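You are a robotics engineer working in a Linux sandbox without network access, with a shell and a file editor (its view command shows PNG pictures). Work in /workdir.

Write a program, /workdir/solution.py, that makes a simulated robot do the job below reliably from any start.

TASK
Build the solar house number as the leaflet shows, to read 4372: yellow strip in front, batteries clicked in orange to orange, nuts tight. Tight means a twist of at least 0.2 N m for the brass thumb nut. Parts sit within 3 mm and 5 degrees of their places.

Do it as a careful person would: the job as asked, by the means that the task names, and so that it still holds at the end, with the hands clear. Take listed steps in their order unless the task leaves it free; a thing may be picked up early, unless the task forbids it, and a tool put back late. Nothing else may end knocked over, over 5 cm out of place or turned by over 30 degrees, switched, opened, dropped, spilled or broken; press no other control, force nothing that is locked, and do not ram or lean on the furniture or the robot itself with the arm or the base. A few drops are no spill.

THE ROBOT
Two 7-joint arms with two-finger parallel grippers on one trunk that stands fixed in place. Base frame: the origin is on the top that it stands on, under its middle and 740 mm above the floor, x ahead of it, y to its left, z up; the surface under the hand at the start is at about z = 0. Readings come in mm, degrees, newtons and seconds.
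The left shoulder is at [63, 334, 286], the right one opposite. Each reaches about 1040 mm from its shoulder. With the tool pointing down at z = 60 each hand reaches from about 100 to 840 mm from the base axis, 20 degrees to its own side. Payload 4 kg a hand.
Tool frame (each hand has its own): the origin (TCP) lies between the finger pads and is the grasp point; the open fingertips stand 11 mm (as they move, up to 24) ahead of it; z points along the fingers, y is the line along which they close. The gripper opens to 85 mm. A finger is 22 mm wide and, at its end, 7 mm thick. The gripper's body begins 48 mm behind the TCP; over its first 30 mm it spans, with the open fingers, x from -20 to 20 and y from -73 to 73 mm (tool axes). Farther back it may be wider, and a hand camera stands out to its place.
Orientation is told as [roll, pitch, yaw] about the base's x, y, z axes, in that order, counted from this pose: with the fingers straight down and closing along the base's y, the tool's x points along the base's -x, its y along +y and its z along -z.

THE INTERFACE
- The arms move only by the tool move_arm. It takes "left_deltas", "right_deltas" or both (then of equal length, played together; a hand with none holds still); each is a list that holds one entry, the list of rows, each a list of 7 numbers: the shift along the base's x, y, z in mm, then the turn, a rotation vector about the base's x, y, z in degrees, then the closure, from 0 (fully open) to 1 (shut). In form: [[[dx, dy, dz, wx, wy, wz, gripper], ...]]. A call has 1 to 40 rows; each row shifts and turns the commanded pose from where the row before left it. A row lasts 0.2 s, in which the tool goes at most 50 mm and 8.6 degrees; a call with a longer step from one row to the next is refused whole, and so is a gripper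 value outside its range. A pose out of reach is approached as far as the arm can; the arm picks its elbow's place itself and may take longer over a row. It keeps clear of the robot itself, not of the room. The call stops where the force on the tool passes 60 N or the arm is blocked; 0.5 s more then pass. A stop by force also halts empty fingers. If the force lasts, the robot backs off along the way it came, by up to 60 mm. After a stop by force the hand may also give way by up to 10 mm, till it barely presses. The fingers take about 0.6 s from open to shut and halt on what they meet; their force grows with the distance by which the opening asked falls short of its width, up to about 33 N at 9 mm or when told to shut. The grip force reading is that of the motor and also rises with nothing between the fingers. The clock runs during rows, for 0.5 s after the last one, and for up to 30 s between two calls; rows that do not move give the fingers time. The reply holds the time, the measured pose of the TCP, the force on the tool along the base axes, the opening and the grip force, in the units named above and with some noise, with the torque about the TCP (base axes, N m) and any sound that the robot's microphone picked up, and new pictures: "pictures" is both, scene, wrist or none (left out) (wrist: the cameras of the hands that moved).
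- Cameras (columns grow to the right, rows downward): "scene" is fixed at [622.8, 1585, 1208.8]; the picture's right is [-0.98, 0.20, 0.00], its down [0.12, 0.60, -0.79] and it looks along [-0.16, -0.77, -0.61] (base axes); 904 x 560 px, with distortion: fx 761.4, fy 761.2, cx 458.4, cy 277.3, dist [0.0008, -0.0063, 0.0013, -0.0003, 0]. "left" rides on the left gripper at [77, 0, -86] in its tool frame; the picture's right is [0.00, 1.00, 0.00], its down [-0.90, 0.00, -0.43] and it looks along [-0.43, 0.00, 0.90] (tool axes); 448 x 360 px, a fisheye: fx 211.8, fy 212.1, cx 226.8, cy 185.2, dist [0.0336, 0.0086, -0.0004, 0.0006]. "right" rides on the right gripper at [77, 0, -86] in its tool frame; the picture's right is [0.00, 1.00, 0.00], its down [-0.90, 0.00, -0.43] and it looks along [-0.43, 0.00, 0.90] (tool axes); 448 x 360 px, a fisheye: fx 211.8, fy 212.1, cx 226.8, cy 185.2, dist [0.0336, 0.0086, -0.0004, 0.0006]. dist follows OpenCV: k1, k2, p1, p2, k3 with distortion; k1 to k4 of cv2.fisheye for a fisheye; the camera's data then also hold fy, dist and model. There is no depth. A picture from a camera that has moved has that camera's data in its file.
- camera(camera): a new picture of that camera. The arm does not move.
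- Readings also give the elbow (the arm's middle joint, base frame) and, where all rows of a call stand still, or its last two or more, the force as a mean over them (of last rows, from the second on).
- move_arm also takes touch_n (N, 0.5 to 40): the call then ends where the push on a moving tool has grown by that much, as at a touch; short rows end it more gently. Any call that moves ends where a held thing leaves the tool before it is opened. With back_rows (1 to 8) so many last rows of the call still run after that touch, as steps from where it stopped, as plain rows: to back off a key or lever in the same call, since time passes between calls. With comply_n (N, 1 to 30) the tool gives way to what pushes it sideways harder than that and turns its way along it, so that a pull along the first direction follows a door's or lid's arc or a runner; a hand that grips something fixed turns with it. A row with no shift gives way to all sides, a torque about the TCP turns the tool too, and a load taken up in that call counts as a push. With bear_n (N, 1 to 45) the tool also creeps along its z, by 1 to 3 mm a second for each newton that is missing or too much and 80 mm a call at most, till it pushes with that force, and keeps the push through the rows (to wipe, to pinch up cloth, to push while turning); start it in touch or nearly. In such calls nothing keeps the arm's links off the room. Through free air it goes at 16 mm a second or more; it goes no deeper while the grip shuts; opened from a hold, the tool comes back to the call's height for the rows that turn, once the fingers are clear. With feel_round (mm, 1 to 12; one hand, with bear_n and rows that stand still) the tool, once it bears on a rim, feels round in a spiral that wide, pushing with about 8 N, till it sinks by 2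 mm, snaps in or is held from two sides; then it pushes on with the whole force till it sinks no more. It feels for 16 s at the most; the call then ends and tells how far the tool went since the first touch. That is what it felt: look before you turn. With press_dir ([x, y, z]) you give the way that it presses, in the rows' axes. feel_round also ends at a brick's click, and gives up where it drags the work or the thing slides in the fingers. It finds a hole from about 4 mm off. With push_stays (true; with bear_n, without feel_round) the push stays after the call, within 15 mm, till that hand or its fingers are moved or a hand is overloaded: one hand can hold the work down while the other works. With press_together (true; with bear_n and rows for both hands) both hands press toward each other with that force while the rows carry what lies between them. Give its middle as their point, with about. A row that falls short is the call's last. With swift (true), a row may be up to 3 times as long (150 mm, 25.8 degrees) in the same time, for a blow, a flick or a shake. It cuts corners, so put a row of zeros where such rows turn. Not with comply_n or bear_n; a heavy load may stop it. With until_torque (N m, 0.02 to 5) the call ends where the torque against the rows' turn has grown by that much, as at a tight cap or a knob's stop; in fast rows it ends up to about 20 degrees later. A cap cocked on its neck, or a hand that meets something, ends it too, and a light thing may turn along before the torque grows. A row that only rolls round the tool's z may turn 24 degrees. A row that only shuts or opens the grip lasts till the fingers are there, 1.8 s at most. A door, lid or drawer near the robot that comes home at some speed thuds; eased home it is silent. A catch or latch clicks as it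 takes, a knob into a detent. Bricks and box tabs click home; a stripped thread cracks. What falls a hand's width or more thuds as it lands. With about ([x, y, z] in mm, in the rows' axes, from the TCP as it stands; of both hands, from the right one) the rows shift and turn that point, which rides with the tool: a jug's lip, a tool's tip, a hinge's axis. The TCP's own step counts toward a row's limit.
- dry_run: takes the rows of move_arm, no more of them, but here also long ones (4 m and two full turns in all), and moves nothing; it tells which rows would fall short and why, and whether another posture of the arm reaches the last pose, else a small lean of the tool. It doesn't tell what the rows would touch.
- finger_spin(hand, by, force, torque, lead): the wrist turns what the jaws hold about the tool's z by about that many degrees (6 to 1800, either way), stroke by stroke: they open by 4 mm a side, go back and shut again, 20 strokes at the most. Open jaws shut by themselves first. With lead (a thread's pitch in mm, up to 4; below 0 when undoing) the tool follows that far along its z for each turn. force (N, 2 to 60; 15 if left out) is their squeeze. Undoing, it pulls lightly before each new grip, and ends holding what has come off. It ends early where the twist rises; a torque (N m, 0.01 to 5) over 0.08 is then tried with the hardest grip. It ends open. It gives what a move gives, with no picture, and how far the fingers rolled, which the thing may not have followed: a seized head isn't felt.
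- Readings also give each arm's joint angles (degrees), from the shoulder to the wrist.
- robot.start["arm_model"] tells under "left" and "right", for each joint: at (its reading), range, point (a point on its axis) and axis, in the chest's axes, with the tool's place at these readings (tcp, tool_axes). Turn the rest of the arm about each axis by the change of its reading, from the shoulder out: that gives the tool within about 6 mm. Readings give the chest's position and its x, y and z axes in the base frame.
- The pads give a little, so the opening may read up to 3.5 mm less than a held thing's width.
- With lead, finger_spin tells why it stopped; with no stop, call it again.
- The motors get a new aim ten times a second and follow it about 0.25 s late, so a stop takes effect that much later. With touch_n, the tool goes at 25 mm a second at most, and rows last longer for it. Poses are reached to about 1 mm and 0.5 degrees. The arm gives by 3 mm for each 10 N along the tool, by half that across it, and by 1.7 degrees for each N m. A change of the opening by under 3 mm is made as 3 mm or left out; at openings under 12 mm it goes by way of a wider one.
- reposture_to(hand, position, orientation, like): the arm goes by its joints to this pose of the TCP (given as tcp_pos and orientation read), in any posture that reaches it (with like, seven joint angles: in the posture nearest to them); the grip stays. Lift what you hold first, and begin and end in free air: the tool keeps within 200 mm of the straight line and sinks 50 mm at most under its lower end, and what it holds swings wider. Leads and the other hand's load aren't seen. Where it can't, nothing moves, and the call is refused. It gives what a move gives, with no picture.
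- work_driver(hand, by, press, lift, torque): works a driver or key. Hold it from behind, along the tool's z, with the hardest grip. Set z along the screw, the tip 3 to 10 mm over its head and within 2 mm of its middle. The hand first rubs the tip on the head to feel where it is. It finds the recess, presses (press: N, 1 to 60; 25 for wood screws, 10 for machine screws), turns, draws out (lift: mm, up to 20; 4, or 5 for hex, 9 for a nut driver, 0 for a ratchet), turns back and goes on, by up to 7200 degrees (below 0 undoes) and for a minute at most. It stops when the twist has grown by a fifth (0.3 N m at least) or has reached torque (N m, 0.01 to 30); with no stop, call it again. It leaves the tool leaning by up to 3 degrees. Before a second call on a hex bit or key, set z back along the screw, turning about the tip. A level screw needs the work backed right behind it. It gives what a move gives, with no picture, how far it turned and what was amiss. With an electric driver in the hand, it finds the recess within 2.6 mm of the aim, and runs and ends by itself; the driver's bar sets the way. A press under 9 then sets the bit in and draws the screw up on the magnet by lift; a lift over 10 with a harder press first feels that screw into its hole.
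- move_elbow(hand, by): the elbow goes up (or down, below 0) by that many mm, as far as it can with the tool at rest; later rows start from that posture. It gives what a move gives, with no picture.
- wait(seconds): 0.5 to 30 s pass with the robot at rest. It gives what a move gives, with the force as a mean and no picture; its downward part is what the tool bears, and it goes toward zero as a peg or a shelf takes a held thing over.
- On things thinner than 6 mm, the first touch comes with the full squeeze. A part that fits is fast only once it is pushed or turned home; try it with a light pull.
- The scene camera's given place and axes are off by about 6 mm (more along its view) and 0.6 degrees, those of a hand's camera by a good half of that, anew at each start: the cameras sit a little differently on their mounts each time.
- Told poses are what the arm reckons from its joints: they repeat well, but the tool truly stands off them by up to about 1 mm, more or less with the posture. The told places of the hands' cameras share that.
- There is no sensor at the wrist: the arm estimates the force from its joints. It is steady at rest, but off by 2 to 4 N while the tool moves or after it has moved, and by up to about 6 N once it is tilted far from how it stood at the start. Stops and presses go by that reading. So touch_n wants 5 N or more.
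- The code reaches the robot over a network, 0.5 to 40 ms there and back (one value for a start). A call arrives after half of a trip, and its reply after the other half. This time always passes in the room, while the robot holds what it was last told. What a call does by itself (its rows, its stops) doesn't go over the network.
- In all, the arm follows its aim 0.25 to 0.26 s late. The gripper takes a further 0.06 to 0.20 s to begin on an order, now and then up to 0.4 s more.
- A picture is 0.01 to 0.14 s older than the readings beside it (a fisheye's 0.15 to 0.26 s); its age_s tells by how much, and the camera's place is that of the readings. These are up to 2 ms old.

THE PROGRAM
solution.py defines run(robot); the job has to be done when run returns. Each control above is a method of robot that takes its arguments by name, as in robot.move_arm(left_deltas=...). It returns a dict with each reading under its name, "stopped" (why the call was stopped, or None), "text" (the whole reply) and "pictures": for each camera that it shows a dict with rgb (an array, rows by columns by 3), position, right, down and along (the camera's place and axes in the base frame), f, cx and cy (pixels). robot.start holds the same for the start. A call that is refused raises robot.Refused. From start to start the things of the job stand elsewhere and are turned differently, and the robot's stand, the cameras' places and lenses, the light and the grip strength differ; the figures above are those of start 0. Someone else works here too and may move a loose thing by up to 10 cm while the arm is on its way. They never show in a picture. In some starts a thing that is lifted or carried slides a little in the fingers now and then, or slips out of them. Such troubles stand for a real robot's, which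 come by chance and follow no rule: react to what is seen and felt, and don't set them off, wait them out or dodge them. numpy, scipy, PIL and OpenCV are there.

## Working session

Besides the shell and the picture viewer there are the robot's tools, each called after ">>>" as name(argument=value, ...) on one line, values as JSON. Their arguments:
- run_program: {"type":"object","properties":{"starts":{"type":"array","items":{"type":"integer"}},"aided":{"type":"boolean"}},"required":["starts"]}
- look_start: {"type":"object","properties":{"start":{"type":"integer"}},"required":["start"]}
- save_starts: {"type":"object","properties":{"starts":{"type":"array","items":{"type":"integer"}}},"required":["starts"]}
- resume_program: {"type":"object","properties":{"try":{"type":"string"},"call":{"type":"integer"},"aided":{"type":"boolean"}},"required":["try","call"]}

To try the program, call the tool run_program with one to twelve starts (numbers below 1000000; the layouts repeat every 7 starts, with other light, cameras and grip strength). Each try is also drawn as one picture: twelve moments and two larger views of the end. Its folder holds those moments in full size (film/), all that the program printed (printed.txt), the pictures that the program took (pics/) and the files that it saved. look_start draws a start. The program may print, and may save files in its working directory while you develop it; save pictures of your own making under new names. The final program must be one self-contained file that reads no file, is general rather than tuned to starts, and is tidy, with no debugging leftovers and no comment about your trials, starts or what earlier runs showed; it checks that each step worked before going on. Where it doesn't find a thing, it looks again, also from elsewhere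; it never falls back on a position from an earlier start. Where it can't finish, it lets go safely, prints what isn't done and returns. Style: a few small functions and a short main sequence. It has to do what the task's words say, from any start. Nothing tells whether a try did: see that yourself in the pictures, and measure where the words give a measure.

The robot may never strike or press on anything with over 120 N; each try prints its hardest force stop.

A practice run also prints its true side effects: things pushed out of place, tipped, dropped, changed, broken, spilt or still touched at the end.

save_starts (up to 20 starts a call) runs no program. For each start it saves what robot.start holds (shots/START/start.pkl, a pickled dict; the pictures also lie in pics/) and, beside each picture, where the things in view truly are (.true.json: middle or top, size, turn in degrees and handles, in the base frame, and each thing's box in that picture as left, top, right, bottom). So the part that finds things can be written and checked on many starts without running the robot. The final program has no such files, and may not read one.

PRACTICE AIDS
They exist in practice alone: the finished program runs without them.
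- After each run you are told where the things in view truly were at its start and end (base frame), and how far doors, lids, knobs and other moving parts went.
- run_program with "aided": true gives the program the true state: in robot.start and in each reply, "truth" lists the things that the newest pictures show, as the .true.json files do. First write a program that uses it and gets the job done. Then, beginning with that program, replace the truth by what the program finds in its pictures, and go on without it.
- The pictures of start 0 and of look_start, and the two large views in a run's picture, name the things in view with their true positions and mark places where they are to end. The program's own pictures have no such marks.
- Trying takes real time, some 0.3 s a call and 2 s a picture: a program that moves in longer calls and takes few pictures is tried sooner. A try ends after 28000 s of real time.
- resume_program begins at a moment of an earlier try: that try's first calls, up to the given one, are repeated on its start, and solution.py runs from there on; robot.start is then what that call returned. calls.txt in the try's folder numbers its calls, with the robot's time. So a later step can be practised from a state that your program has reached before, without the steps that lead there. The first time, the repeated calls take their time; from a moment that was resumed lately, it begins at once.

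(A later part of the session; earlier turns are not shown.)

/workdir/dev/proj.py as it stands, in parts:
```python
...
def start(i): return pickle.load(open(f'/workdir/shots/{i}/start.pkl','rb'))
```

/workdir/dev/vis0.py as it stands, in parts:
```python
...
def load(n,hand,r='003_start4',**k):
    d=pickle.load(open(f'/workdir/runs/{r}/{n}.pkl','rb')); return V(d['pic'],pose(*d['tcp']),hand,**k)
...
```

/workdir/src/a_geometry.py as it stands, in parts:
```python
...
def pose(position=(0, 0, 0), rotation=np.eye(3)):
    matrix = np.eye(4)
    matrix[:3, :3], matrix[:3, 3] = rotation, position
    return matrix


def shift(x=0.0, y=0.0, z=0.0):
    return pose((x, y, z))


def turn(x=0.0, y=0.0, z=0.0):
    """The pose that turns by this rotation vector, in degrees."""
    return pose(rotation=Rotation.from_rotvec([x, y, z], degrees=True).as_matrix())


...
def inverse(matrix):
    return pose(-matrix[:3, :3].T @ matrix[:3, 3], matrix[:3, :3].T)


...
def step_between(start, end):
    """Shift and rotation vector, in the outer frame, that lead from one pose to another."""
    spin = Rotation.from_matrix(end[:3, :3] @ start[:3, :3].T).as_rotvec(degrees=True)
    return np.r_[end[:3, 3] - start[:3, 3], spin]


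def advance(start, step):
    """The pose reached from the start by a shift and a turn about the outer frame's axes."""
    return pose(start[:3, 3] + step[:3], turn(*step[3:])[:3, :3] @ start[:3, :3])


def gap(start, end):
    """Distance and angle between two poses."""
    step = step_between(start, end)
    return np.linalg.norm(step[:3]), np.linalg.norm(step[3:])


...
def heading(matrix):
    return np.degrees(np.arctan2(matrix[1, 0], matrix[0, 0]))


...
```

```bash
cd /workdir; cat src/c_arm.py; cat dev/base.py
```

```text
# ---------------------------------------------------------------- arms

TOOL_DOWN = np.diag([-1.0, 1.0, -1.0, 1.0])
UPPER_ARM, FOREARM, WRIST_TO_TCP = 420.8, 314.4, 309.5
LIMIT_MARGIN = np.array([6, 6, 6, 2.5, 6, 5, 8])


def fingertip(width):
    """How far the fingertips stand ahead of the TCP at this opening."""
    return np.sqrt(57.15 ** 2 - (width / 2 - 4.9) ** 2) - 32.6


def hand_balls(width):
    """Balls (x, y, z, radius) in the tool frame that fill the gripper, its camera and the wrist."""
    tip = fingertip(width)
    balls = [(0, 0, -100, 44), (0, 0, -145, 44), (0, 0, -195, 45), (0, 0, -250, 52),
             (76, 0, -98, 24), (50, 0, -115, 20), (58, 28, -158, 24), (58, -28, -158, 24)]
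    for side in (-1, 1):
        balls += [(x, side * (width / 2 + 4), tip - up, 4.5) for x in (-7, 7) for up in (4.5, 16, 28)]
        balls += [(0, side * (width / 2 + 13), tip - 50, 19), (0, side * (width / 4 + 32), -64, 20)]
    return np.array(balls, float)


def zyz_angles(rotations, flip):
    sign = -1 if flip else 1
    r = rotations
    return np.stack([np.arctan2(sign * r[:, 1, 2], sign * r[:, 0, 2]), sign * np.arccos(np.clip(r[:, 2, 2], -1, 1)),
                     np.arctan2(sign * r[:, 2, 1], -sign * r[:, 2, 0])], 1)


class Chain:
    """The kinematics of one arm; postures are rows of seven joint angles."""

    def __init__(self, model, chest):
        self.points, self.axes = np.add(model["point"], chest), unit(np.array(model["axis"]))
        self.tool = pose(np.add(model["tcp"], chest), np.transpose(model["tool_axes"]))
        self.limits = np.transpose(model["range"]) + [LIMIT_MARGIN, -LIMIT_MARGIN]
        self.limits[0, 3] = 18
        self.points, self.axes, self.tool = [part[0] for part in self.frames(-np.array([model["at"]]))]
        self.signs = np.round(self.axes.sum(1))
        self.shoulder = np.array([*self.points[0, :2], self.points[1, 2]])

    def frames(self, postures):
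        """Joint points, joint axes and tool pose of each posture."""
        rotation, offset = np.tile(np.eye(3), (len(postures), 1, 1)), np.zeros((len(postures), 3))
        points, axes = [], []
        for point, axis, angles in zip(self.points, self.axes, np.transpose(postures)):
            points.append(rotation @ point + offset)
            axes.append(rotation @ axis)
            rotation = rotation @ Rotation.from_rotvec(angles[:, None] * axis, degrees=True).as_matrix()
            offset = points[-1] - rotation @ point
        links = np.tile(np.eye(4), (len(postures), 1, 1))
        links[:, :3, :3], links[:, :3, 3] = rotation, offset
        return np.stack(points, 1), np.stack(axes, 1), links @ self.tool

    def allows(self, postures):
        return ((postures > self.limits[0]) & (postures < self.limits[1])).all(-1)

    def converge(self, postures, target):
        """The postures near the given ones that reach the target, and which of them do."""
        for _ in range(4):
            points, axes, tools = self.frames(postures)
            spin = Rotation.from_matrix(target[:3, :3] @ tools[:, :3, :3].transpose(0, 2, 1)).as_rotvec()
            error = np.c_[target[:3, 3] - tools[:, :3, 3], 300 * spin]
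            columns = np.concatenate([np.cross(axes, tools[:, None, :3, 3] - points), 300 * axes], 2)
            weights = np.linalg.solve(columns.transpose(0, 2, 1) @ columns + 4 * np.eye(6), error[..., None])
            postures = postures + np.degrees(columns @ weights)[..., 0]
        return postures, (np.linalg.norm(error, axis=1) < 1) & self.allows(postures)

    def postures(self, target):
        """Postures that reach the target with the elbow at various places, and how awkward each is."""
        reach = place(target, (0, 0, -WRIST_TO_TCP)) - self.shoulder
        length, line = np.linalg.norm(reach), unit(reach)
        if not 240 < length < UPPER_ARM + FOREARM - 1:
            return np.zeros((0, 7)), np.zeros(0)
        along = (UPPER_ARM ** 2 - FOREARM ** 2 + length ** 2) / (2 * length)
        up = unit(Z - line * line[2])
        swivel = np.radians([0, -8, 8, -18, 18, -30, 30, -45, 45, -60, 60])[:, None]
        elbow = line * along + np.sqrt(UPPER_ARM ** 2 - along ** 2) * (np.cos(swivel) * up + np.sin(swivel) * np.cross(line, up))
        upper, lower, hinge = unit(elbow), unit(reach - elbow), unit(np.cross(elbow, reach))
        upper_frame = np.stack([np.cross(hinge, upper), hinge, upper], 2)
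        wrist_frame = np.stack([np.cross(hinge, lower), hinge, lower], 1) @ target[:3, :3] @ self.tool[:3, :3].T
        bend = np.arccos((upper * lower).sum(1))
        seeds = np.degrees(np.concatenate([np.c_[zyz_angles(upper_frame, a), bend, zyz_angles(wrist_frame, b)]
                                           for a in (0, 1) for b in (0, 1)])) * self.signs
        usable = (np.abs(seeds[:, 2]) < 110) & (np.abs(seeds[:, 4]) < 120)
        postures, reached = self.converge(seeds[usable], target) if usable.any() else (seeds[:0], usable[:0])
        postures, swivel = postures[reached], np.degrees(np.tile(swivel[:, 0], 4))[usable][reached]
        cramp = np.clip(20 - np.minimum(postures - self.limits[0], self.limits[1] - postures), 0, None) * [1, 1, 1, .5, 1, 1, 2]
        return postures, np.abs(swivel) + 0.3 * np.abs(postures[:, [2, 4]]).sum(1) + cramp.sum(1)

    def follow(self, posture, targets):
        """The postures passed on straight tool moves through the targets, or None where a joint runs out."""
        passed, now = [posture], self.frames([posture])[2][0]
        for target in targets:
            step = step_between(now, target)
            count = int(max(np.linalg.norm(step[:3]) / 15, np.linalg.norm(step[3:]) / 6)) + 1
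            for _ in range(count):
                now = advance(now, step / count)
                postures, reached = self.converge(passed[-1][None], now)
                if not reached[0] or np.abs(postures[0] - passed[-1]).max() > 25:
                    return None
                passed.append(postures[0])
        return np.array(passed)

    def balls(self, postures, tool_balls):
        """Centres and radii of the balls that fill the arm from the shoulder to what it holds."""
        points, axes, tools = self.frames(postures)
        shoulder, elbow, wrist = np.broadcast_to(self.shoulder, points[:, 0].shape), points[:, 3], points[:, 5]
        links = [shoulder + share * (elbow - shoulder) for share in (0, .17, .33, .5, .67, .83, 1)]
        links += [elbow + share * (wrist - elbow) for share in (.2, .4, .6, .8, 1)]
        hand = tool_balls[:, :3] @ tools[:, :3, :3].transpose(0, 2, 1) + tools[:, None, :3, 3]
        radii = [62, 62, 56, 50, 54, 60, 66, 58, 50, 42, 48, 54]
        return np.concatenate([np.stack(links, 1), hand], 1), np.r_[radii, tool_balls[:, 3]]
import numpy as np, cv2, pickle, time
from scipy.spatial.transform import Rotation as Rot
R0 = np.diag([-1.0, 1.0, -1.0])
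def rot(rpy): return Rot.from_euler('xyz', rpy, degrees=True).as_matrix() @ R0
def rpy_of(R): return Rot.from_matrix(R @ R0).as_euler('xyz', degrees=True)
def Rz(a): return Rot.from_euler('z', a, degrees=True).as_matrix()
def Ry(a): return Rot.from_euler('y', a, degrees=True).as_matrix()
def Rx(a): return Rot.from_euler('x', a, degrees=True).as_matrix()
CAM_P = np.array([77., 0, -86.])
class Bot:
    def __init__(s, robot):
        s.r = robot; s.last = robot.start; s.grip = {'left':0.,'right':0.}; s.n=0
    def pose(s, h): return np.array(s.last[h+'_tcp_pos'], float), rot(s.last[h+'_orientation'])
    def rows(s, h, p, R, g=None, step=45., turn=8.):
        p0, Ra = s.pose(h)
        d = np.asarray(p, float) - p0
        w = Rot.from_matrix(R @ Ra.T).as_rotvec(degrees=True)
        n = int(max(1, np.ceil(np.linalg.norm(d)/step), np.ceil(np.linalg.norm(w)/turn)))
        g = s.grip[h] if g is None else g
        return [[*map(float,d/n), *map(float,w/n), float(g)] for _ in range(n)]
    def go(s, h, p, R, g=None, step=45., turn=8., **kw):
        rows = s.rows(h, p, R, g, step, turn)
        if g is not None: s.grip[h]=g
        while rows:
            s.last = s.r.move_arm(**{h+'_deltas':[rows[:40]]}, **kw); rows=rows[40:]
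            if s.last['stopped']: print('stopped', s.last['stopped']); break
        q, Q = s.pose(h)
        e=np.linalg.norm(q-p)
        if e>2: print('short', h, np.round(p), np.round(q-p,1), s.last['text'][:300])
        return s.last
    def shot(s, h, name):
        s.r.wait(seconds=0.5)
        r = s.r.camera(camera=h)
        pic = r['pictures'][h]
        pickle.dump({'pic':pic,'truth':r.get('truth'),'tcp':s.pose(h) if h!='scene' else None}, open(name+'.pkl','wb'))
        cv2.imwrite(name+'.png', pic['rgb'][:,:,::-1])
        return r
def cam_look(cam_pos, yaw, pitch):
    """tool pose putting the camera at cam_pos; pitch 0 = fingers down, camera looks 25.4 deg forward"""
    R = Rz(yaw) @ Ry(pitch) @ R0
    return np.asarray(cam_pos,float) - R @ CAM_P, R
def truth(r, name):
    t=r['truth']
    t=t['things'] if isinstance(t,dict) else t
    return [x for x in t if name in x['name']]
```

```bash
cd /workdir; cat dev/vis0.py; cat dev/fit1.py
```

```text
import sys; sys.path.insert(0,'/workdir/dev')
exec(open('/workdir/src/a_geometry.py').read())
import pickle
from scipy.optimize import least_squares
np.set_printoptions(precision=2,suppress=True,linewidth=170)
WOOD=np.array([200,168,118.]); BLACK=(42,41,42); GREY=(95,98,102); STEEL=(190,190,190); YELLOW=(215,185,90); ORANGE=(205,105,35); GREEN=(45,125,65)
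WHITE=(210,205,198); BRASS=(170,135,40); BLUE=(35,40,85); PALE=(215,205,130)
class V:
    def __init__(s,pic,tool,hand,usetcp=False):
        s.pic=pic; s.hand=hand; s.rgb=pic['rgb'].astype(np.float32)
        s.told=pose(pic['position'],Rotation.from_matrix(np.c_[pic['right'],pic['down'],pic['along']]).as_matrix())
        s.tool=tool
        if usetcp: s.told=pose(place(tool,[76.9,0,-86.2]),s.told[:3,:3])
        s.cam=s.told; s.f=np.array([pic['f'],pic['fy']]); s.c=np.array([pic['cx'],pic['cy']]); s.k=pic['dist']
        th=np.linspace(0,1.6,400); s.tab=(th*np.polyval([*s.k[::-1],1],th**2),th)
    def pixels(s,P,cam=None):
        p=place(inverse(s.cam if cam is None else cam),P); r=np.hypot(p[...,0],p[...,1])+1e-9; t=np.arctan2(r,p[...,2])
        return s.c+s.f*p[...,:2]*(t*np.polyval([*s.k[::-1],1],t**2)/r)[...,None]
    def rays(s,uv):
        p=(uv-s.c)/s.f; r=np.linalg.norm(p,axis=-1,keepdims=True)+1e-9; t=np.interp(r,*s.tab)
        return np.concatenate([p/r*np.sin(t),np.cos(t)],-1)@s.cam[:3,:3].T
    def sample(s,uv): return np.stack([map_coordinates(s.rgb[...,c],[uv[...,1],uv[...,0]],order=3,mode='nearest') for c in range(3)],-1)
def tipz(w): return 11+np.sqrt(57.15**2-(w/2-4.9)**2)-43.6
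def gripper(w,pad=0.):
    t=tipz(w); S=[box((-38-pad,38+pad),(-45,45),(-140,-66+pad),None)]
    for sg in (-1,1):
        def slab(ring,hx): return prism(*[[(x,sg*y,z) for y,z in ring] for x in (-hx,hx)],None)
        S.append(slab([(w/2-pad,t+pad),(w/2+7.5+pad,t+pad),(w/2+13+pad,t-38),(w/2-pad,t-38)],11+pad))
        S.append(slab([(w/2-pad,t-36+pad),(w/2+32+pad,t-42+pad),(72+pad,-90),(5-pad,-80)],19.5+pad))
    return Shape(S)
def cast(v,uv,scene):
    rays=v.rays(uv); o=v.cam[:3,3]
    depth=np.where(rays[:,2]<-1e-3,-o[2]/np.minimum(rays[:,2],-1e-3),1e5); col=np.tile(WOOD,(len(uv),1)); who=np.full(len(uv),-1)
    for i,(sh,T) in enumerate(scene):
        d,so=sh.cast(place(inverse(T),o),rays@T[:3,:3]); m=d<depth
        depth[m]=d[m]; col[m]=sh.colours[so[m]]; who[m]=i*1000+so[m]
    return depth,col,who
def match(v,scene,idx,reach,spacing=2.5,mincon=35):
    sh,T=scene[idx]; E=sh.outline(place(inverse(T),v.cam[:3,3]))
    C=place(T,sh.corners); uv=v.pixels(C)
    n=np.clip(np.linalg.norm(uv[E[:,0]]-uv[E[:,1]],axis=1)/spacing,1,150).astype(int)
    e=np.repeat(E,n,0); t=np.concatenate([(np.arange(k)+.5)/k for k in n])[:,None]
    P=C[e[:,0]]*(1-t)+C[e[:,1]]*t; u=v.pixels(P)
    tan=unit(v.pixels(P+0.01*unit(C[e[:,1]]-C[e[:,0]]))-u); nor=tan[:,::-1]*[1,-1]
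    out=(sh.normals[e[:,2]]+sh.normals[e[:,3]])@T[:3,:3].T
    pl=np.cross(C[e[:,1]]-C[e[:,0]],P-v.cam[:3,3]); pl=unit(pl)*np.sign((pl*out).sum(1))[:,None]
    nor*=np.sign(((v.pixels(P+0.01*pl)-u)*nor).sum(1))[:,None]
    ok=(u>4).all(1)&(u<[443,355]).all(1)&(np.linalg.norm(u-v.c,axis=1)<225)
    e,t,P,u,nor,tan=[a[ok] for a in (e,t,P,u,nor,tan)]
    if not len(u): return None
    probes=np.array([-1.2,-0.1,0.1,1.5,3.])
    d,col,who=[a.reshape(len(u),len(probes),*a.shape[1:]) for a in cast(v,(u[:,None]+probes[:,None]*nor[:,None]).reshape(-1,2),scene)]
    con=col[:,1]-col[:,2]
    ok=(who[:,1]==idx*1000+e[:,4])&(np.linalg.norm(con,axis=1)>mincon)&(col[:,0]==col[:,1]).all(1)&(col[:,3]==col[:,2]).all(1)&~np.isnan(col[:,4,0])
    e,t,P,u,nor,tan,con=[a[ok] for a in (e,t,P,u,nor,tan,con)]
    if not len(u): return None
    s=np.arange(-reach-1,reach+1.01,.25)
    prof=sum(v.sample(u[:,None]+s[:,None]*nor[:,None]+k*tan[:,None]) for k in (-.8,0,.8))/3
    g=np.einsum('nsc,nc->ns',prof[:,:-6]-prof[:,6:],unit(con)); s=s[3:-3]
    k=np.argmax(g*np.exp(-.5*(s/(reach+1))**2),1); i=np.arange(len(k))
    for _ in range(3):
        k=np.clip(k,1,len(s)-2); k=k+(g[i,k+1]>g[i,k]).astype(int)-(g[i,k-1]>g[i,k])
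    inside=(k>0)&(k<len(s)-1); k=np.clip(k,1,len(s)-2)
    a,b,c=g[i,k-1],g[i,k],g[i,k+1]
    off=s[k]+.25*np.clip(.5*(a-c)/np.minimum(a-2*b+c,-1e-6),-1,1)
    ok=inside&(b>0.12*np.linalg.norm(con,axis=1))&(b>8)
    return dict(e=e[ok],t=t[ok],u=(u+off[:,None]*nor)[ok],n=nor[ok],dark=np.sign(con.sum(1))[ok],w=np.minimum(b[ok]/40,1),tried=len(u),off=off[ok])
def draw(v,scene,ms,S=3):
    im=cv2.resize((255*(v.rgb[:,:,::-1]/255)**.7).astype(np.uint8),None,fx=S,fy=S,interpolation=cv2.INTER_CUBIC)
    for sh,T in scene:
        o=place(inverse(T),v.cam[:3,3]); fa=sh.normals@o>sh.offsets
        E=sh.edges[(fa[sh.edges[:,2]]!=fa[sh.edges[:,3]])]
        C=place(T,sh.corners); t=np.linspace(0,1,12)[:,None]
        for e in E: cv2.polylines(im,[np.int32(np.clip((v.pixels(C[e[0]]*(1-t)+C[e[1]]*t)+.5)*S-.5,-1e4,1e4)*16)],False,(0,255,0),1,cv2.LINE_AA,4)
    for m in ms:
        if m:
            for u in m['u']: cv2.circle(im,tuple(np.int32(((u+.5)*S-.5)*16)),20,(0,0,255),-1,cv2.LINE_AA,4)
    return im
def load(n,hand,r='003_start4',**k):
    d=pickle.load(open(f'/workdir/runs/{r}/{n}.pkl','rb')); return V(d['pic'],pose(*d['tcp']),hand,**k)
def shapefit(views,build,par,free,poses,mounts,freemount=True,reaches=(8,5,3,2,2),fixpose=(),bias0=0.,verbose=True,widths=None):
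    """build(par)->list of shapes; poses list of (x,y,yaw)"""
    hands=sorted(mounts); poses=np.array(poses,float)
    x=np.r_[[par[k] for k in free],poses.ravel(),np.concatenate([mounts[h] for h in hands]),bias0]; x0=x.copy()
    def unpack(x):
        p=dict(par,**dict(zip(free,x))); q=x[len(free):len(free)+poses.size].reshape(-1,3); m=x[len(free)+poses.size:-1].reshape(-1,6)
        return p,[shift(a,b)@turn(z=c) for a,b,c in q],dict(zip(hands,m))
    cache={}
    def shapes(p):
        k=tuple(p.values())
        if k not in cache: cache[k]=build(p)
        return cache[k]
    for reach in reaches:
        p,Ts,m=unpack(x); sh=shapes(p); M=[]
        for v in views:
            v.cam=v.told@nudge(m[v.hand]); v.scene=list(zip(sh,Ts))+[(gripper(85,3),v.tool)]
            v.ms=[match(v,v.scene,i,reach) for i in range(len(sh))]
        def res(x,raw=False):
            p,Ts,m=unpack(x); sh=shapes(p); r=[]
            for v in views:
                cam=v.told@nudge(m[v.hand]); rr=[]
                for s_,T,a in zip(sh,Ts,v.ms):
                    if a:
                        P=s_.corners[a['e'][:,0]]*(1-a['t'])+s_.corners[a['e'][:,1]]*a['t']
                        rr.append((((v.pixels(place(T,P),cam)-a['u'])*a['n']).sum(1)+x[-1]*a['dark'])*a['w'])
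                r.append(np.concatenate(rr) if rr else np.zeros(0))
            if raw: return r
            pri=np.r_[(x-x0)[:len(free)]*.1,(x-x0)[len(free):len(free)+poses.size]*.01,(x-x0)[len(free)+poses.size:-1]*(np.tile([.1]*3+[1]*3,len(hands)) if freemount else 100),x[-1]]
            return np.concatenate(r+[pri])
        s=least_squares(res,x,loss='cauchy',f_scale=max(.4,reach/5),max_nfev=12); x=s.x
    p,Ts,m=unpack(x)
    if verbose:
        sd=np.sqrt(np.diag(np.linalg.pinv(s.jac.T@s.jac)))*.3
        print({k:(round(float(p[k]),2),round(float(sd[i]),2)) for i,k in enumerate(free)}); print('poses',x[len(free):len(free)+poses.size],'mount',m,'bias',round(x[-1],2))
        print('rms',[(len(r),round(float(np.sqrt(np.mean(np.minimum(r**2,1)))),2)) for r in res(x,True) if len(r)])
    return p,Ts,m
from vis0 import *
def frame(p):
    S=[box((-165,165),(-40,40),(0,p['plate']),BLACK),box((-p['lx'],p['lx']),(p['ly0'],p['ly1']),(p['plate'],p['plate']+.5),YELLOW)]
    for k in range(-2,3):
        x=k*p['pitch']; S.append(box((x-(p['px'] if k>-2 else p['pe']),x+(p['px'] if k<2 else p['pe'])),(p['py0'],p['py1']),(p['plate'],p['post']),BLACK))
    for s in (-1,1):
        x=s*p['sx'];y=p['sy']
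        S+=[rod((x,y,p['plate']),(x,y,p['sh']),p['pr'],BLACK),rod((x,y,p['sh']),(x,y,127),p['sr'],STEEL),rod((x,y,127),(x,y,129),p['sr'],STEEL,2)]
    return Shape(S)
def rail(p):
    S=[box((-165,165),(-p['rw'],p['rw']),(0,p['rt']),GREY),box((-p['yx'],p['yx']),(-p['yw'],-p['rw']),(p['y0'],p['y1']),PALE)]
    for k in (-1,0,1):
        x=k*p['bp']
        S+=[box((x+p['c0'],x+p['c1']),(-p['cw'],p['cw']),(p['rt'],22),ORANGE),box((x-p['c1'],x-p['c0']),(-p['cw'],p['cw']),(p['rt'],22),None)]
        S+=[box((x+p['mx']-4,x+p['mx']+4),(p['my']-1,p['my']+1),(p['rt'],p['rt']+.2),WHITE),box((x+p['mx']-1,x+p['mx']+1),(p['my']-4,p['my']+4),(p['rt'],p['rt']+.2),WHITE)]
    return Shape(S)
def hood(p):
    return Shape([box((-165,165),(-p['hw'],p['hw']),(0,p['ht']),BLACK),box((-p['hx'],p['hx']),(-p['hw'],p['hw']),(p['ht'],p['hh']),BLACK)])
par=dict(plate=12,lx=50,ly0=-35,ly1=-21,pitch=66,px=8,pe=4,py0=-8,py1=8,post=62,sx=150,sy=0,sh=105,pr=7,sr=3,
 rw=24,rt=8,yx=128,yw=26,y0=1,y1=7,bp=66,c0=25.5,c1=28.5,cw=8,mx=20,my=-16,hw=24,ht=4,hx=108,hh=23)
if __name__=='__main__':
  for usetcp in (False,True):
    views=[load(f'frame{k}','left',usetcp=usetcp) for k in range(11)]+[load(f'rack{k}','left',usetcp=usetcp) for k in (2,4,5)]+[load(n,'right',usetcp=usetcp) for n in 'hood0 hood1 hood2 hood3 hood4 hood5 rail0 rail1 rail2 rail3 rest0 nut0'.split()]
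    build=lambda p:[frame(p),rail(p),hood(p)]
    p,Ts,m=shapefit(views,build,par,[],[(258,-32,-83),(122,-38,-102),(363,-407,-113)],{'left':np.zeros(6),'right':np.zeros(6)},reaches=(10,6,3),verbose=False)
    p,Ts,m=shapefit(views,build,par,list(par),[(T[0,3],T[1,3],heading(T)) for T in Ts],m,reaches=(4,3,2))
    if not usetcp:
        pickle.dump((p,Ts,m),open('fit1.pkl','wb'))
        cv2.imwrite('/workdir/v/a.png',np.vstack([np.hstack([draw(views[i],views[i].scene,views[i].ms,2) for i in r]) for r in ((5,6),(22,17))]))
```

View /workdir/start0/pics/000_scene.png

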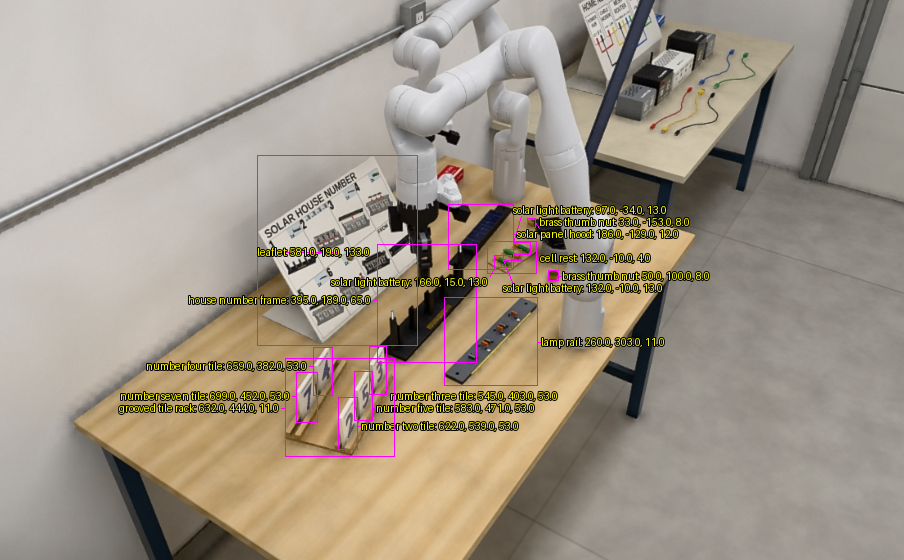

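```bash
cd /workdir; ls runs/003_start4 | head -80; cat dev/mont.py; cat dev/e2.py; python3 dev/mont.py v/a.png 3 1.4 runs/003_start4/frame5.png runs/003_start4/frame6.png runs/003_start4/rack2.png runs/003_start4/nut0.png runs/003_start4/rest0.png runs/003_start4/rail1.png; python3 -c "
import json;d=json.load(open('shots/4/pics/000_scene.true.json'));print(json.dumps(d)[:2500])"
```

```text
calls.txt
film
film.png
frame0.pkl
frame0.png
frame1.pkl
frame1.png
frame10.pkl
frame10.png
frame2.pkl
frame2.png
frame3.pkl
frame3.png
frame4.pkl
frame4.png
frame5.pkl
frame5.png
frame6.pkl
frame6.png
frame7.pkl
frame7.png
frame8.pkl
frame8.png
frame9.pkl
frame9.png
hood0.pkl
hood0.png
hood1.pkl
hood1.png
hood2.pkl
hood2.png
hood3.pkl
hood3.png
hood4.pkl
hood4.png
hood5.pkl
hood5.png
nut0.pkl
nut0.png
nut1.pkl
nut1.png
pics
printed.txt
rack0.pkl
rack0.png
rack1.pkl
rack1.png
rack2.pkl
rack2.png
rack3.pkl
rack3.png
rack4.pkl
rack4.png
rack5.pkl
rack5.png
rail0.pkl
rail0.png
rail1.pkl
rail1.png
rail2.pkl
rail2.png
rail3.pkl
rail3.png
rest0.pkl
rest0.png
rest1.pkl
rest1.png
solution.py
import sys,cv2,numpy as np
# mont.py out cols scale files...
out,cols,sc=sys.argv[1],int(sys.argv[2]),float(sys.argv[3])
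ims=[cv2.imread(f) for f in sys.argv[4:]]
ims=[cv2.resize(i,None,fx=sc,fy=sc,interpolation=cv2.INTER_CUBIC if sc>1 else cv2.INTER_AREA) for i in ims]
H=max(i.shape[0] for i in ims);W=max(i.shape[1] for i in ims)
ims=[cv2.copyMakeBorder(i,0,H-i.shape[0],0,W-i.shape[1],0) for i in ims]
for i,f in zip(ims,sys.argv[4:]): cv2.putText(i,f.split('/')[-1][:-4],(4,14),0,0.45,(0,0,255),1)
while len(ims)%cols: ims.append(np.zeros_like(ims[0]))
cv2.imwrite(out,np.vstack([np.hstack(ims[k:k+cols]) for k in range(0,len(ims),cols)]))
def run(robot):
    b = Bot(robot)
    T = {}
    for t in robot.start['truth']: T.setdefault(t['name'],[]).append(t)
    def view(h,name,thing,local,yaw_off,pitch, tag):
        t=T[thing][0]; F=Rz(t['yaw']); c=np.array(t['centre']); c[2]=0
        p,R=cam_look(c+F@np.array(local), t['yaw']+90+yaw_off, pitch)
        b.go(h,p,R); b.shot(h,tag)
    # local x: along thing (to the right seen from front), local y: away
    h='left'
    p,R=b.pose('right'); b.go('right',[330,-450,380],R)
    k=0
    for x in (-130,-66,0,66,130):
        view(h,'f','house number frame',[x,-30,255],0,0,f'frame{k}');k+=1
    for x in (-130,0,130):
        view(h,'f','house number frame',[x,-70,215],0,-10,f'frame{k}');k+=1
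    for x in (-130,0,130):
        view(h,'f','house number frame',[x,0,260],0,20,f'frame{k}');k+=1
    p,R=b.pose(h); b.go(h,p+[0,0,80],R)
    k=0
    for x in (-70,0,70):
        view(h,'f','grooved tile rack',[x,-70,240],0,0,f'rack{k}');k+=1
    for x in (-70,70):
        view(h,'f','grooved tile rack',[x,-130,215],0,-15,f'rack{k}');k+=1
    view(h,'f','grooved tile rack',[0,0,260],0,20,f'rack{k}');k+=1
    p,R=b.pose(h); b.go(h,p+[0,0,80],R)
    h='right'
    k=0
    for x in (-130,0,130):
        view(h,'f','solar panel hood',[x,-30,150],0,0,f'hood{k}');k+=1
    for x in (-130,0,130):
        view(h,'f','solar panel hood',[x,-90,120],0,-10,f'hood{k}');k+=1
    p,R=b.pose(h); b.go(h,p+[0,0,100],R)
    t=T['brass thumb nut'][1]
    for k,(d,z,pi) in enumerate([(40,135,0),(10,140,15)]):
        p,R=cam_look(np.array(t['centre'])+[-d,0,z],0,pi); b.go(h,p,R); b.shot(h,f'nut{k}')
    p,R=b.pose(h); b.go(h,p+[0,0,100],R)
    view(h,'f','cell rest',[0,0,160],0,0,'rest0')
    view(h,'f','cell rest',[0,0,160],60,0,'rest1')
    p,R=b.pose(h); b.go(h,p+[0,0,100],R)
    k=0
    for x in (130,65,0,-65):
        view(h,'f','lamp rail',[x,-20,140],0,0,f'rail{k}');k+=1
{"time_s": 0.0, "things": [{"name": "house number frame", "centre": [258.0, -32.0, 65.0], "size": [330.0, 80.0, 129.0], "yaw": -83.0, "tilt": 0, "foot_top_z": [0.0, 129.0], "box": [338, 227, 492, 336]}, {"name": "number four tile", "centre": [340.0, 306.0, 53.0], "size": [60.0, 9.0, 90.0], "yaw": -64.0, "tilt": 0, "foot_top_z": [8.0, 98.0], "box": [307, 164, 339, 196]}, {"name": "number three tile", "centre": [258.0, 224.0, 53.0], "size": [60.0, 9.0, 90.0], "yaw": -64.0, "tilt": 0, "foot_top_z": [8.0, 98.0], "box": [305, 204, 339, 236]}, {"name": "number seven tile", "centre": [304.0, 378.0, 53.0], "size": [60.0, 9.0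, 90.0], "yaw": -64.0, "tilt": 0, "foot_top_z": [8.0, 98.0], "box": [273, 159, 305, 191]}, {"name": "number two tile", "centre": [189.0, 363.0, 53.0], "size": [60.0, 9.0, 90.0], "yaw": -64.0, "tilt": 0, "foot_top_z": [8.0, 98.0], "box": [236, 192, 273, 224]}, {"name": "lamp rail", "centre": [122.0, -38.0, 11.0], "size": [330.0, 50.0, 22.0], "yaw": -102.0, "tilt": 0, "foot_top_z": [0.0, 22.0], "box": [315, 281, 429, 408]}, {"name": "solar panel hood", "centre": [363.0, -407.0, 12.0], "size": [330.0, 48.0, 24.0], "yaw": -113.0, "tilt": 0, "foot_top_z": [0.0, 24.0], "box": [576, 348, 656, 440]}, {"name": "solar light battery", "centre": [185.0, -269.0, 13.0], "size": [50.0, 14.0, 14.0], "yaw": -12.0, "tilt": 0, "foot_top_z": [6.0, 20.0]}, {"name": "solar light battery", "centre": [176.0, -310.0, 13.0], "size": [50.0, 14.0, 14.0], "yaw": 168.0, "tilt": 0, "foot_top_z": [6.0, 20.0], "box": [491, 390, 508, 406]}, {"name": "solar light battery", "centre": [168.0, -351.0, 13.0], "size": [50.0, 14.0, 14.0], "yaw": -12.0, "tilt": 0, "foot_top_z": [6.0, 20.0], "box": [498, 405, 522, 426]}, {"name": "brass thumb nut", "centre": [109.0, -456.0, 8.0], "size": [26.0, 26.0, 16.0], "yaw": -107.0, "tilt": 0, "foot_top_z": [0.0, 16.0], "box": [530, 467, 545, 483]}, {"name": "brass thumb nut", "centre": [208.0, -479.0, 8.0], "size": [26.0, 26.0, 16.0], "yaw": -67.0, "tilt": 0, "foot_top_z": [0.0, 16.0], "box": [573, 435, 589, 450]}, {"name": "leaflet", "centre": [526.0, -11.0, 133.0], "size": [420.0, 193.0, 265.0], "yaw": -95.0, "tilt": 0, "foot_top_z": [0.0, 265.0], "box": [390, 70, 588, 295]}, {"name": "number five tile", "centre": [224.0, 293.0, 53.0], "size": [60.0, 9.0, 90.0], "yaw": -64.0, "tilt": 0, "foot_top_z": [8.0, 98.0], "box": [271, 198, 305, 230]}, {"name": "cell rest", "centre":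 [176.0, -310.0, 4.0], "size": [130.0, 68.0, 8.0], "yaw": -102.0, "tilt"
```

View /workdir/v/a.png

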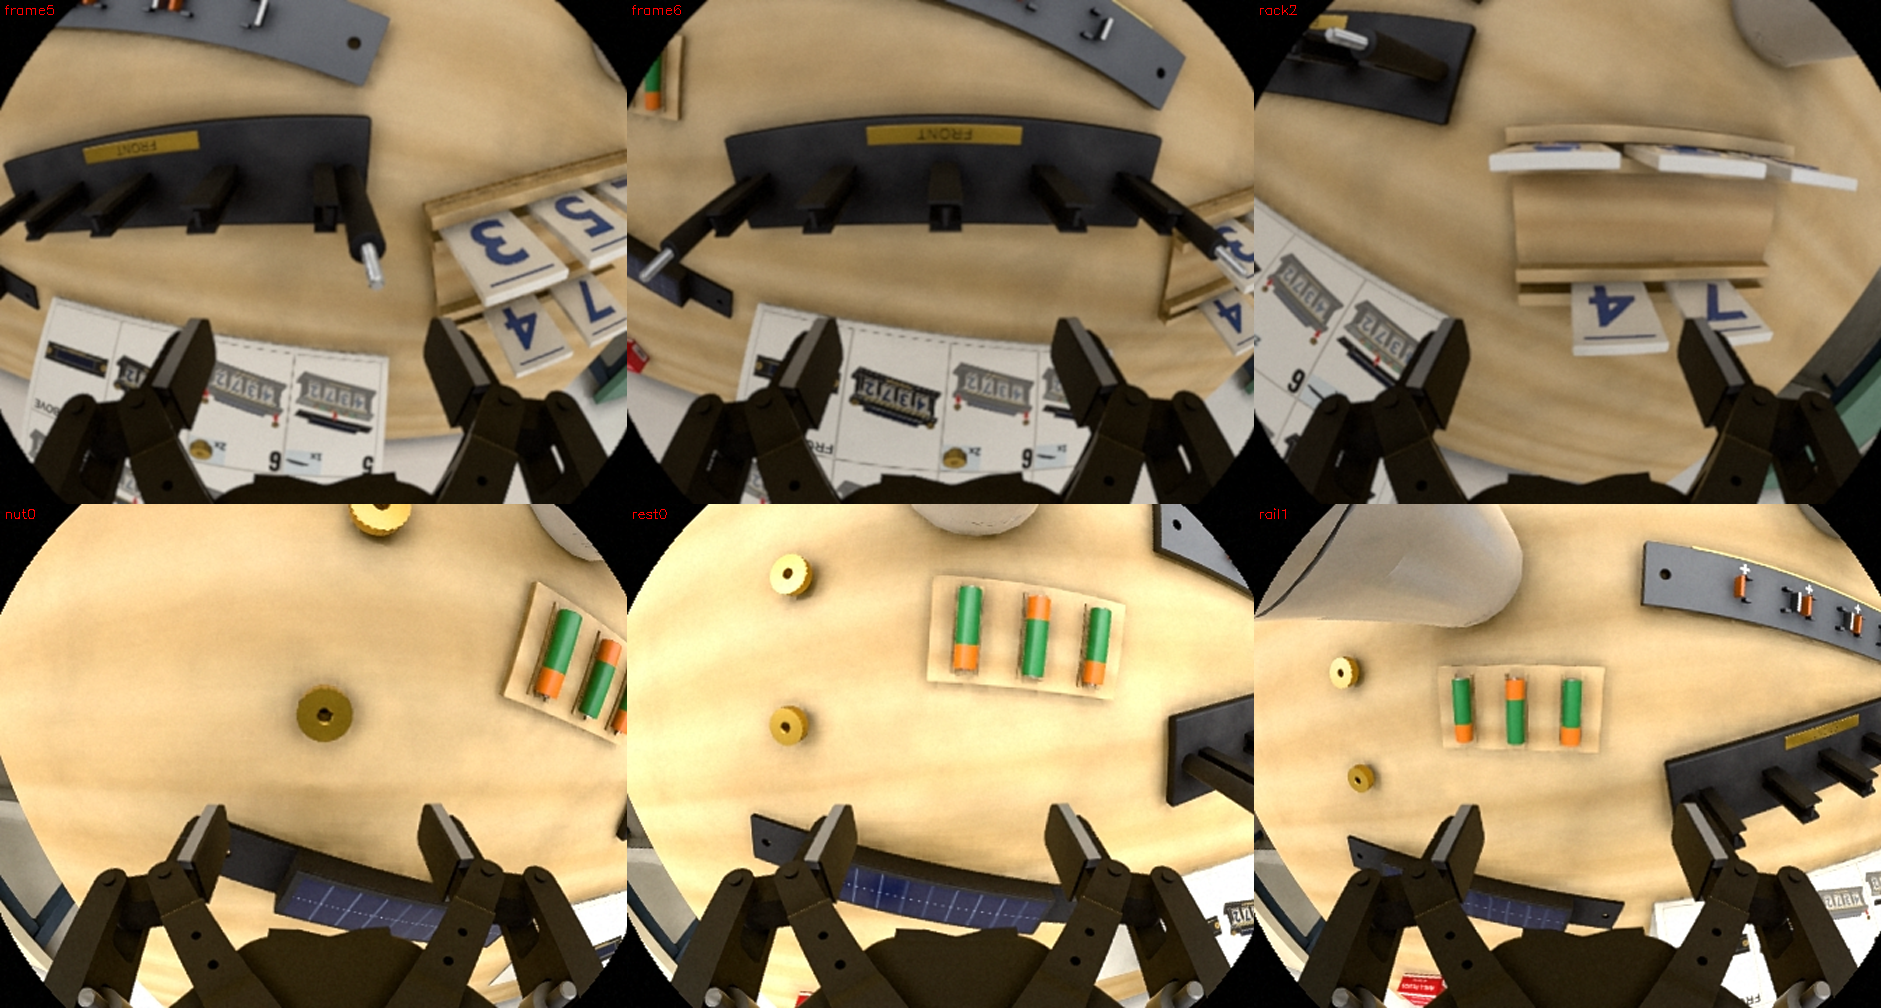

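```bash
cd /workdir; python3 -c "
import pickle,numpy as np
p,Ts,m=pickle.load(open('dev/fit1.pkl','rb'))
print({k:round(float(v),2) for k,v in p.items()})
for T in Ts: print(T[:2,3],np.degrees(np.arctan2(T[1,0],T[0,0])))
print(m)
import pickle
s=pickle.load(open('shots/4/start.pkl','rb'))
print({k:v for k,v in s.items() if k not in ('pictures','text','arm_model','truth')})
"; head -30 runs/003_start4/calls.txt
```

```text
{'plate': 13.34, 'lx': 49.59, 'ly0': -33.53, 'ly1': -22.14, 'pitch': 68.06, 'px': 8.63, 'pe': -0.29, 'py0': -8.86, 'py1': 9.09, 'post': 73.91, 'sx': 150.03, 'sy': 0.23, 'sh': 106.29, 'pr': 8.05, 'sr': 2.56, 'rw': 24.52, 'rt': 11.06, 'yx': 149.14, 'yw': 26.25, 'y0': -8.63, 'y1': -13.07, 'bp': 65.82, 'c0': 27.22, 'c1': 28.37, 'cw': 7.28, 'mx': 20.22, 'my': -16.31, 'hw': 24.22, 'ht': 6.05, 'hx': 106.02, 'hh': 23.7}
[258.49049916 -31.63979395] -82.99473213614957
[124.50815807 -38.05181471] -101.64913048227494
[ 363.30781406 -406.75706992] -113.10377643911293
{'left': array([-1.59801554, -1.52056009,  9.10168218,  0.28707773,  0.60959538,
       -0.02282212]), 'right': array([-2.90559529,  2.05577713, -5.36700827, -0.01728361,  0.0840179 ,
       -0.06857908])}
{'stopped': None, 'time_s': 0.0, 'left_tcp_pos': [375.1, 27.2, 266.6], 'left_orientation': [0.0, 0.0, 0.0], 'left_ft_force': [-0.2, 0.4, -0.1], 'left_ft_torque': [-0.05, -0.02, -0.02], 'left_grip_width': 85.1, 'left_grasp_force': 0.0, 'left_joint angles': [25.3, 21.9, -26.3, 89.4, 10.0, 71.0, 126.8], 'left_elbow': [202.1, 270.1, 677.0], 'right_tcp_pos': [427.1, -337.5, 310.6], 'right_orientation': [0.0, -0.1, -0.1], 'right_ft_force': [0.1, 0.0, -0.1], 'right_ft_torque': [-0.03, 0.0, -0.01], 'right_grip_width': 85.1, 'right_grasp_force': 0.0, 'right_joint angles': [119.8, -40.6, 78.6, 98.0, 39.7, 91.2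, 136.2], 'right_elbow': [202.9, -558.0, 609.1], 'chest position': [-0.0, -0.0, 285.8], 'chest axes': [[1.0, 0.0004, 0.0], [-0.0004, 1.0, 0.0], [0.0, 0.0, 1.0]]}
1 1.4 s move_arm
2 2.9 s move_arm
3 3.9 s wait
4 4.0 s camera
5 5.1 s move_arm
6 6.1 s wait
7 6.1 s camera
8 7.1 s move_arm
9 8.1 s wait
10 8.2 s camera
11 9.1 s move_arm
12 10.2 s wait
13 10.2 s camera
14 11.4 s move_arm
15 12.4 s wait
16 12.4 s camera
17 14.5 s move_arm
18 15.5 s wait
19 15.5 s camera
20 17.4 s move_arm
21 18.5 s wait
22 18.5 s camera
23 19.8 s move_arm
24 20.9 s wait
25 20.9 s camera
26 23.4 s move_arm
27 24.5 s wait
28 24.5 s camera
29 25.8 s move_arm
30 26.9 s wait
```

```bash
cd /workdir; cat > dev/hb.py <<'EOF'
import pickle
np.set_printoptions(precision=2,suppress=True,linewidth=200)
DOWN=np.diag([-1.,1,-1,1])
def log(*a):
    with open('log.txt','a') as f: print(*a,file=f)
class H:
    def __init__(s,robot,hand,g=0.):
        s.r=robot; s.h=hand; s.g=g; s.take(robot.start); s.aim=s.tool
    def take(s,r):
        s.last=r; h=s.h
        s.tool=pose(r[h+'_tcp_pos'],Rotation.from_euler('xyz',r[h+'_orientation'],degrees=True).as_matrix())@DOWN
        s.f=np.array(r[h+'_ft_force']); s.tq=np.array(r[h+'_ft_torque']); s.w=r[h+'_grip_width']; s.gf=r[h+'_grasp_force']
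    def say(s,tag,F=None):
        T=s.tool if F is None else inverse(F)@s.tool
        f=s.f if F is None else F[:3,:3].T@s.f
        txt=s.last['text']; extra=[l for l in txt.split('\n') if not l.startswith(('left_','right_','chest','time_s','truth'))]
        log(tag,'t',s.last['time_s'],'p',T[:3,3],'f',f,'tq',s.tq,'w',s.w,'gf',s.gf,'stop',s.last['stopped'],'|',' / '.join(extra)[:400])
    def go(s,T,g=None,step=45.,turn_=8.,still=0,**kw):
        if g is not None: s.g=g
        d=step_between(s.aim,T); n=int(max(1,np.ceil(np.linalg.norm(d[:3])/step),np.ceil(np.linalg.norm(d[3:])/turn_)))
        rows=[[*map(float,d/n),float(s.g)]]*n+[[0.]*6+[float(s.g)]]*still
        s.aim=T
        while rows:
            s.take(s.r.move_arm(**{s.h+'_deltas':[rows[:40]]},**kw)); rows=rows[40:]
            if s.last['stopped']: s.aim=s.tool; break
        if 'bear_n' in kw or 'comply_n' in kw: s.aim=s.tool
        if not kw and gap(s.tool,T)[0]>2.5: s.say('SHORT %s'%step_between(T,s.tool))
    def exact(s,T):
        s.go(T)
        e=step_between(s.tool,T)
        if np.linalg.norm(e[:3])>1.5: s.go(advance(s.aim,e))
    def grip(s,g): s.go(s.aim,g)
    def up(s,dz,**k): s.go(shift(z=dz)@s.aim,**k)
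    def shot(s,name):
        r=s.r.move_arm(**{s.h+'_deltas':[[[0.]*6+[float(s.g)]]]},pictures='wrist'); s.take(r)
        pic=r['pictures'][s.h]
        pickle.dump({'pic':pic,'truth':r.get('truth'),'tcp':(s.tool[:3,3],s.tool[:3,:3]),'w':s.w},open(name+'.pkl','wb'))
        cv2.imwrite(name+'.png',pic['rgb'][:,:,::-1]); return r.get('truth')
    def scene(s,name):
        r=s.r.camera(camera='scene'); cv2.imwrite(name+'.png',r['pictures']['scene']['rgb'][:,:,::-1]); return r.get('truth')
def tp(truth,name,k=0):
    t=[x for x in truth if name in x['name']][k]; return pose(t['centre'])@turn(z=t['yaw'])
def camat(p,yaw,pitch=0):
    R=turn(z=yaw)@turn(y=pitch)@DOWN
    return pose(p)@R@shift(-77,0,86)
FR=shift(258.4,-31.7)@turn(z=-83)
EOF
cat > dev/p1.py <<'EOF'
def run(robot):
    L,R=H(robot,'left'),H(robot,'right')
    R.go(shift(330,-480,380)@DOWN)
    L.go(FR@camat((0,0,260),90))
    for k,(x,y,z) in enumerate([(0,0,150),(0,0,128),(-25,-3,128),(-68,0,128),(-100,-20,160),(-130,0,165)]):
        L.go(FR@camat((x,y,z),90)); L.shot(f'post{k}')
    L.up(130)
    T=tp(L.shot('over'),'four')
    log('tile',T[:3,3],heading(T))
    G=shift(z=45-14)@DOWN
    L.go(shift(z=130)@T@G); T=tp(L.shot('t0'),'four')
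    L.go(shift(z=50)@T@G,g=.65); L.shot('t1')
    L.exact(T@G); L.say('at',T); L.shot('t2')
    L.grip(1); L.say('shut',T); L.shot('t3')
    L.up(30,step=10); L.say('lift',T); L.up(110); L.shot('t4')
    S=FR@shift(-102,0,13+45)
    L.go(shift(z=110)@S@G); L.shot('t5')
    L.exact(shift(z=70)@S@G); log([t for t in L.shot('t6') if 'four' in t['name'] or 'frame' in t['name']])
    for k,(dx,dy) in enumerate([(0,0),(1,0),(2,0),(3,0),(-1,0),(-2,0),(-3,0),(0,1),(0,2),(0,3),(0,-1),(0,-2),(0,-3)]):
        L.go(shift(z=72)@S@shift(dx,dy)@G); L.say(f'above {dx} {dy}',S)
        L.go(shift(z=45)@S@shift(dx,dy)@G,step=3,touch_n=6); L.say(f'   down',S)
        L.go(shift(z=72)@S@shift(dx,dy)@G,step=10)
    L.go(shift(z=72)@S@G); L.shot('t7')
    L.go(shift(z=-4)@S@G,step=5,touch_n=8); L.say('seat',S); L.shot('t8')
    L.grip(.65); L.up(60); log([t for t in L.shot('t9') if 'four' in t['name'] or 'frame' in t['name']])
EOF
cat src/a_geometry.py dev/hb.py dev/p1.py > solution.py
```

```text
(no output)
```

>>> run_program(starts=[4], aided=true)

```text
start 4: the program ran to its end; ended at 91 s after 77 calls; force stops 0; side effects: none; picture: runs/008_start4/film.png
truly, at the start (base frame, mm): house number frame middle [258.0, -32.0, 65.0], turned -83.0 degrees; number four tile middle [340.0, 306.0, 53.0], turned -64.0 degrees; number three tile middle [258.0, 224.0, 53.0], turned -64.0 degrees; number seven tile middle [304.0, 378.0, 53.0], turned -64.0 degrees; number two tile middle [189.0, 363.0, 53.0], turned -64.0 degrees; lamp rail middle [122.0, -38.0, 11.0], turned -102.0 degrees; solar panel hood middle [363.0, -407.0, 12.0], turned -113.0 degrees; solar light battery middle [185.0, -269.0, 13.0], turned -12.0 degrees; solar light battery middle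 [176.0, -310.0, 13.0], turned 168.0 degrees; solar light battery middle [168.0, -351.0, 13.0], turned -12.0 degrees; brass thumb nut middle [109.0, -456.0, 8.0], turned -107.0 degrees; brass thumb nut middle [208.0, -479.0, 8.0], turned -67.0 degrees; leaflet middle [526.0, -11.0, 133.0], turned -95.0 degrees; number five tile middle [224.0, 293.0, 53.0], turned -64.0 degrees; cell rest middle [176.0, -310.0, 4.0], turned -102.0 degrees; grooved tile rack middle [273.0, 318.0, 11.0], turned -64.0 degrees
truly, at the end (base frame, mm): house number frame middle [258.0, -32.0, 65.0], turned -83.0 degrees; number four tile middle [245.0, 70.0, 59.0], turned -83.0 degrees; number three tile middle [258.0, 224.0, 53.0], turned -64.0 degrees; number seven tile middle [304.0, 378.0, 53.0], turned -64.0 degrees; number two tile middle [189.0, 363.0, 53.0], turned -64.0 degrees; lamp rail middle [122.0, -38.0, 11.0], turned -102.0 degrees; solar panel hood middle [363.0, -407.0, 12.0], turned -113.0 degrees; solar light battery middle [185.0, -269.0, 13.0], turned -12.0 degrees; solar light battery middle [176.0, -310.0, 13.0], turned 168.0 degrees; solar light battery middle [168.0, -351.0, 13.0], turned -12.0 degrees; brass thumb nut middle [109.0, -456.0, 8.0], turned -107.0 degrees; brass thumb nut middle [208.0, -479.0, 8.0], turned -67.0 degrees; number five tile middle [224.0, 293.0, 53.0], turned -64.0 degrees; grooved tile rack middle [273.0, 318.0, 11.0], turned -64.0 degrees; leaflet middle [526.0, -11.0, 133.0], turned -95.0 degrees; cell rest middle [176.0, -310.0, 4.0], turned -102.0 degrees
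```

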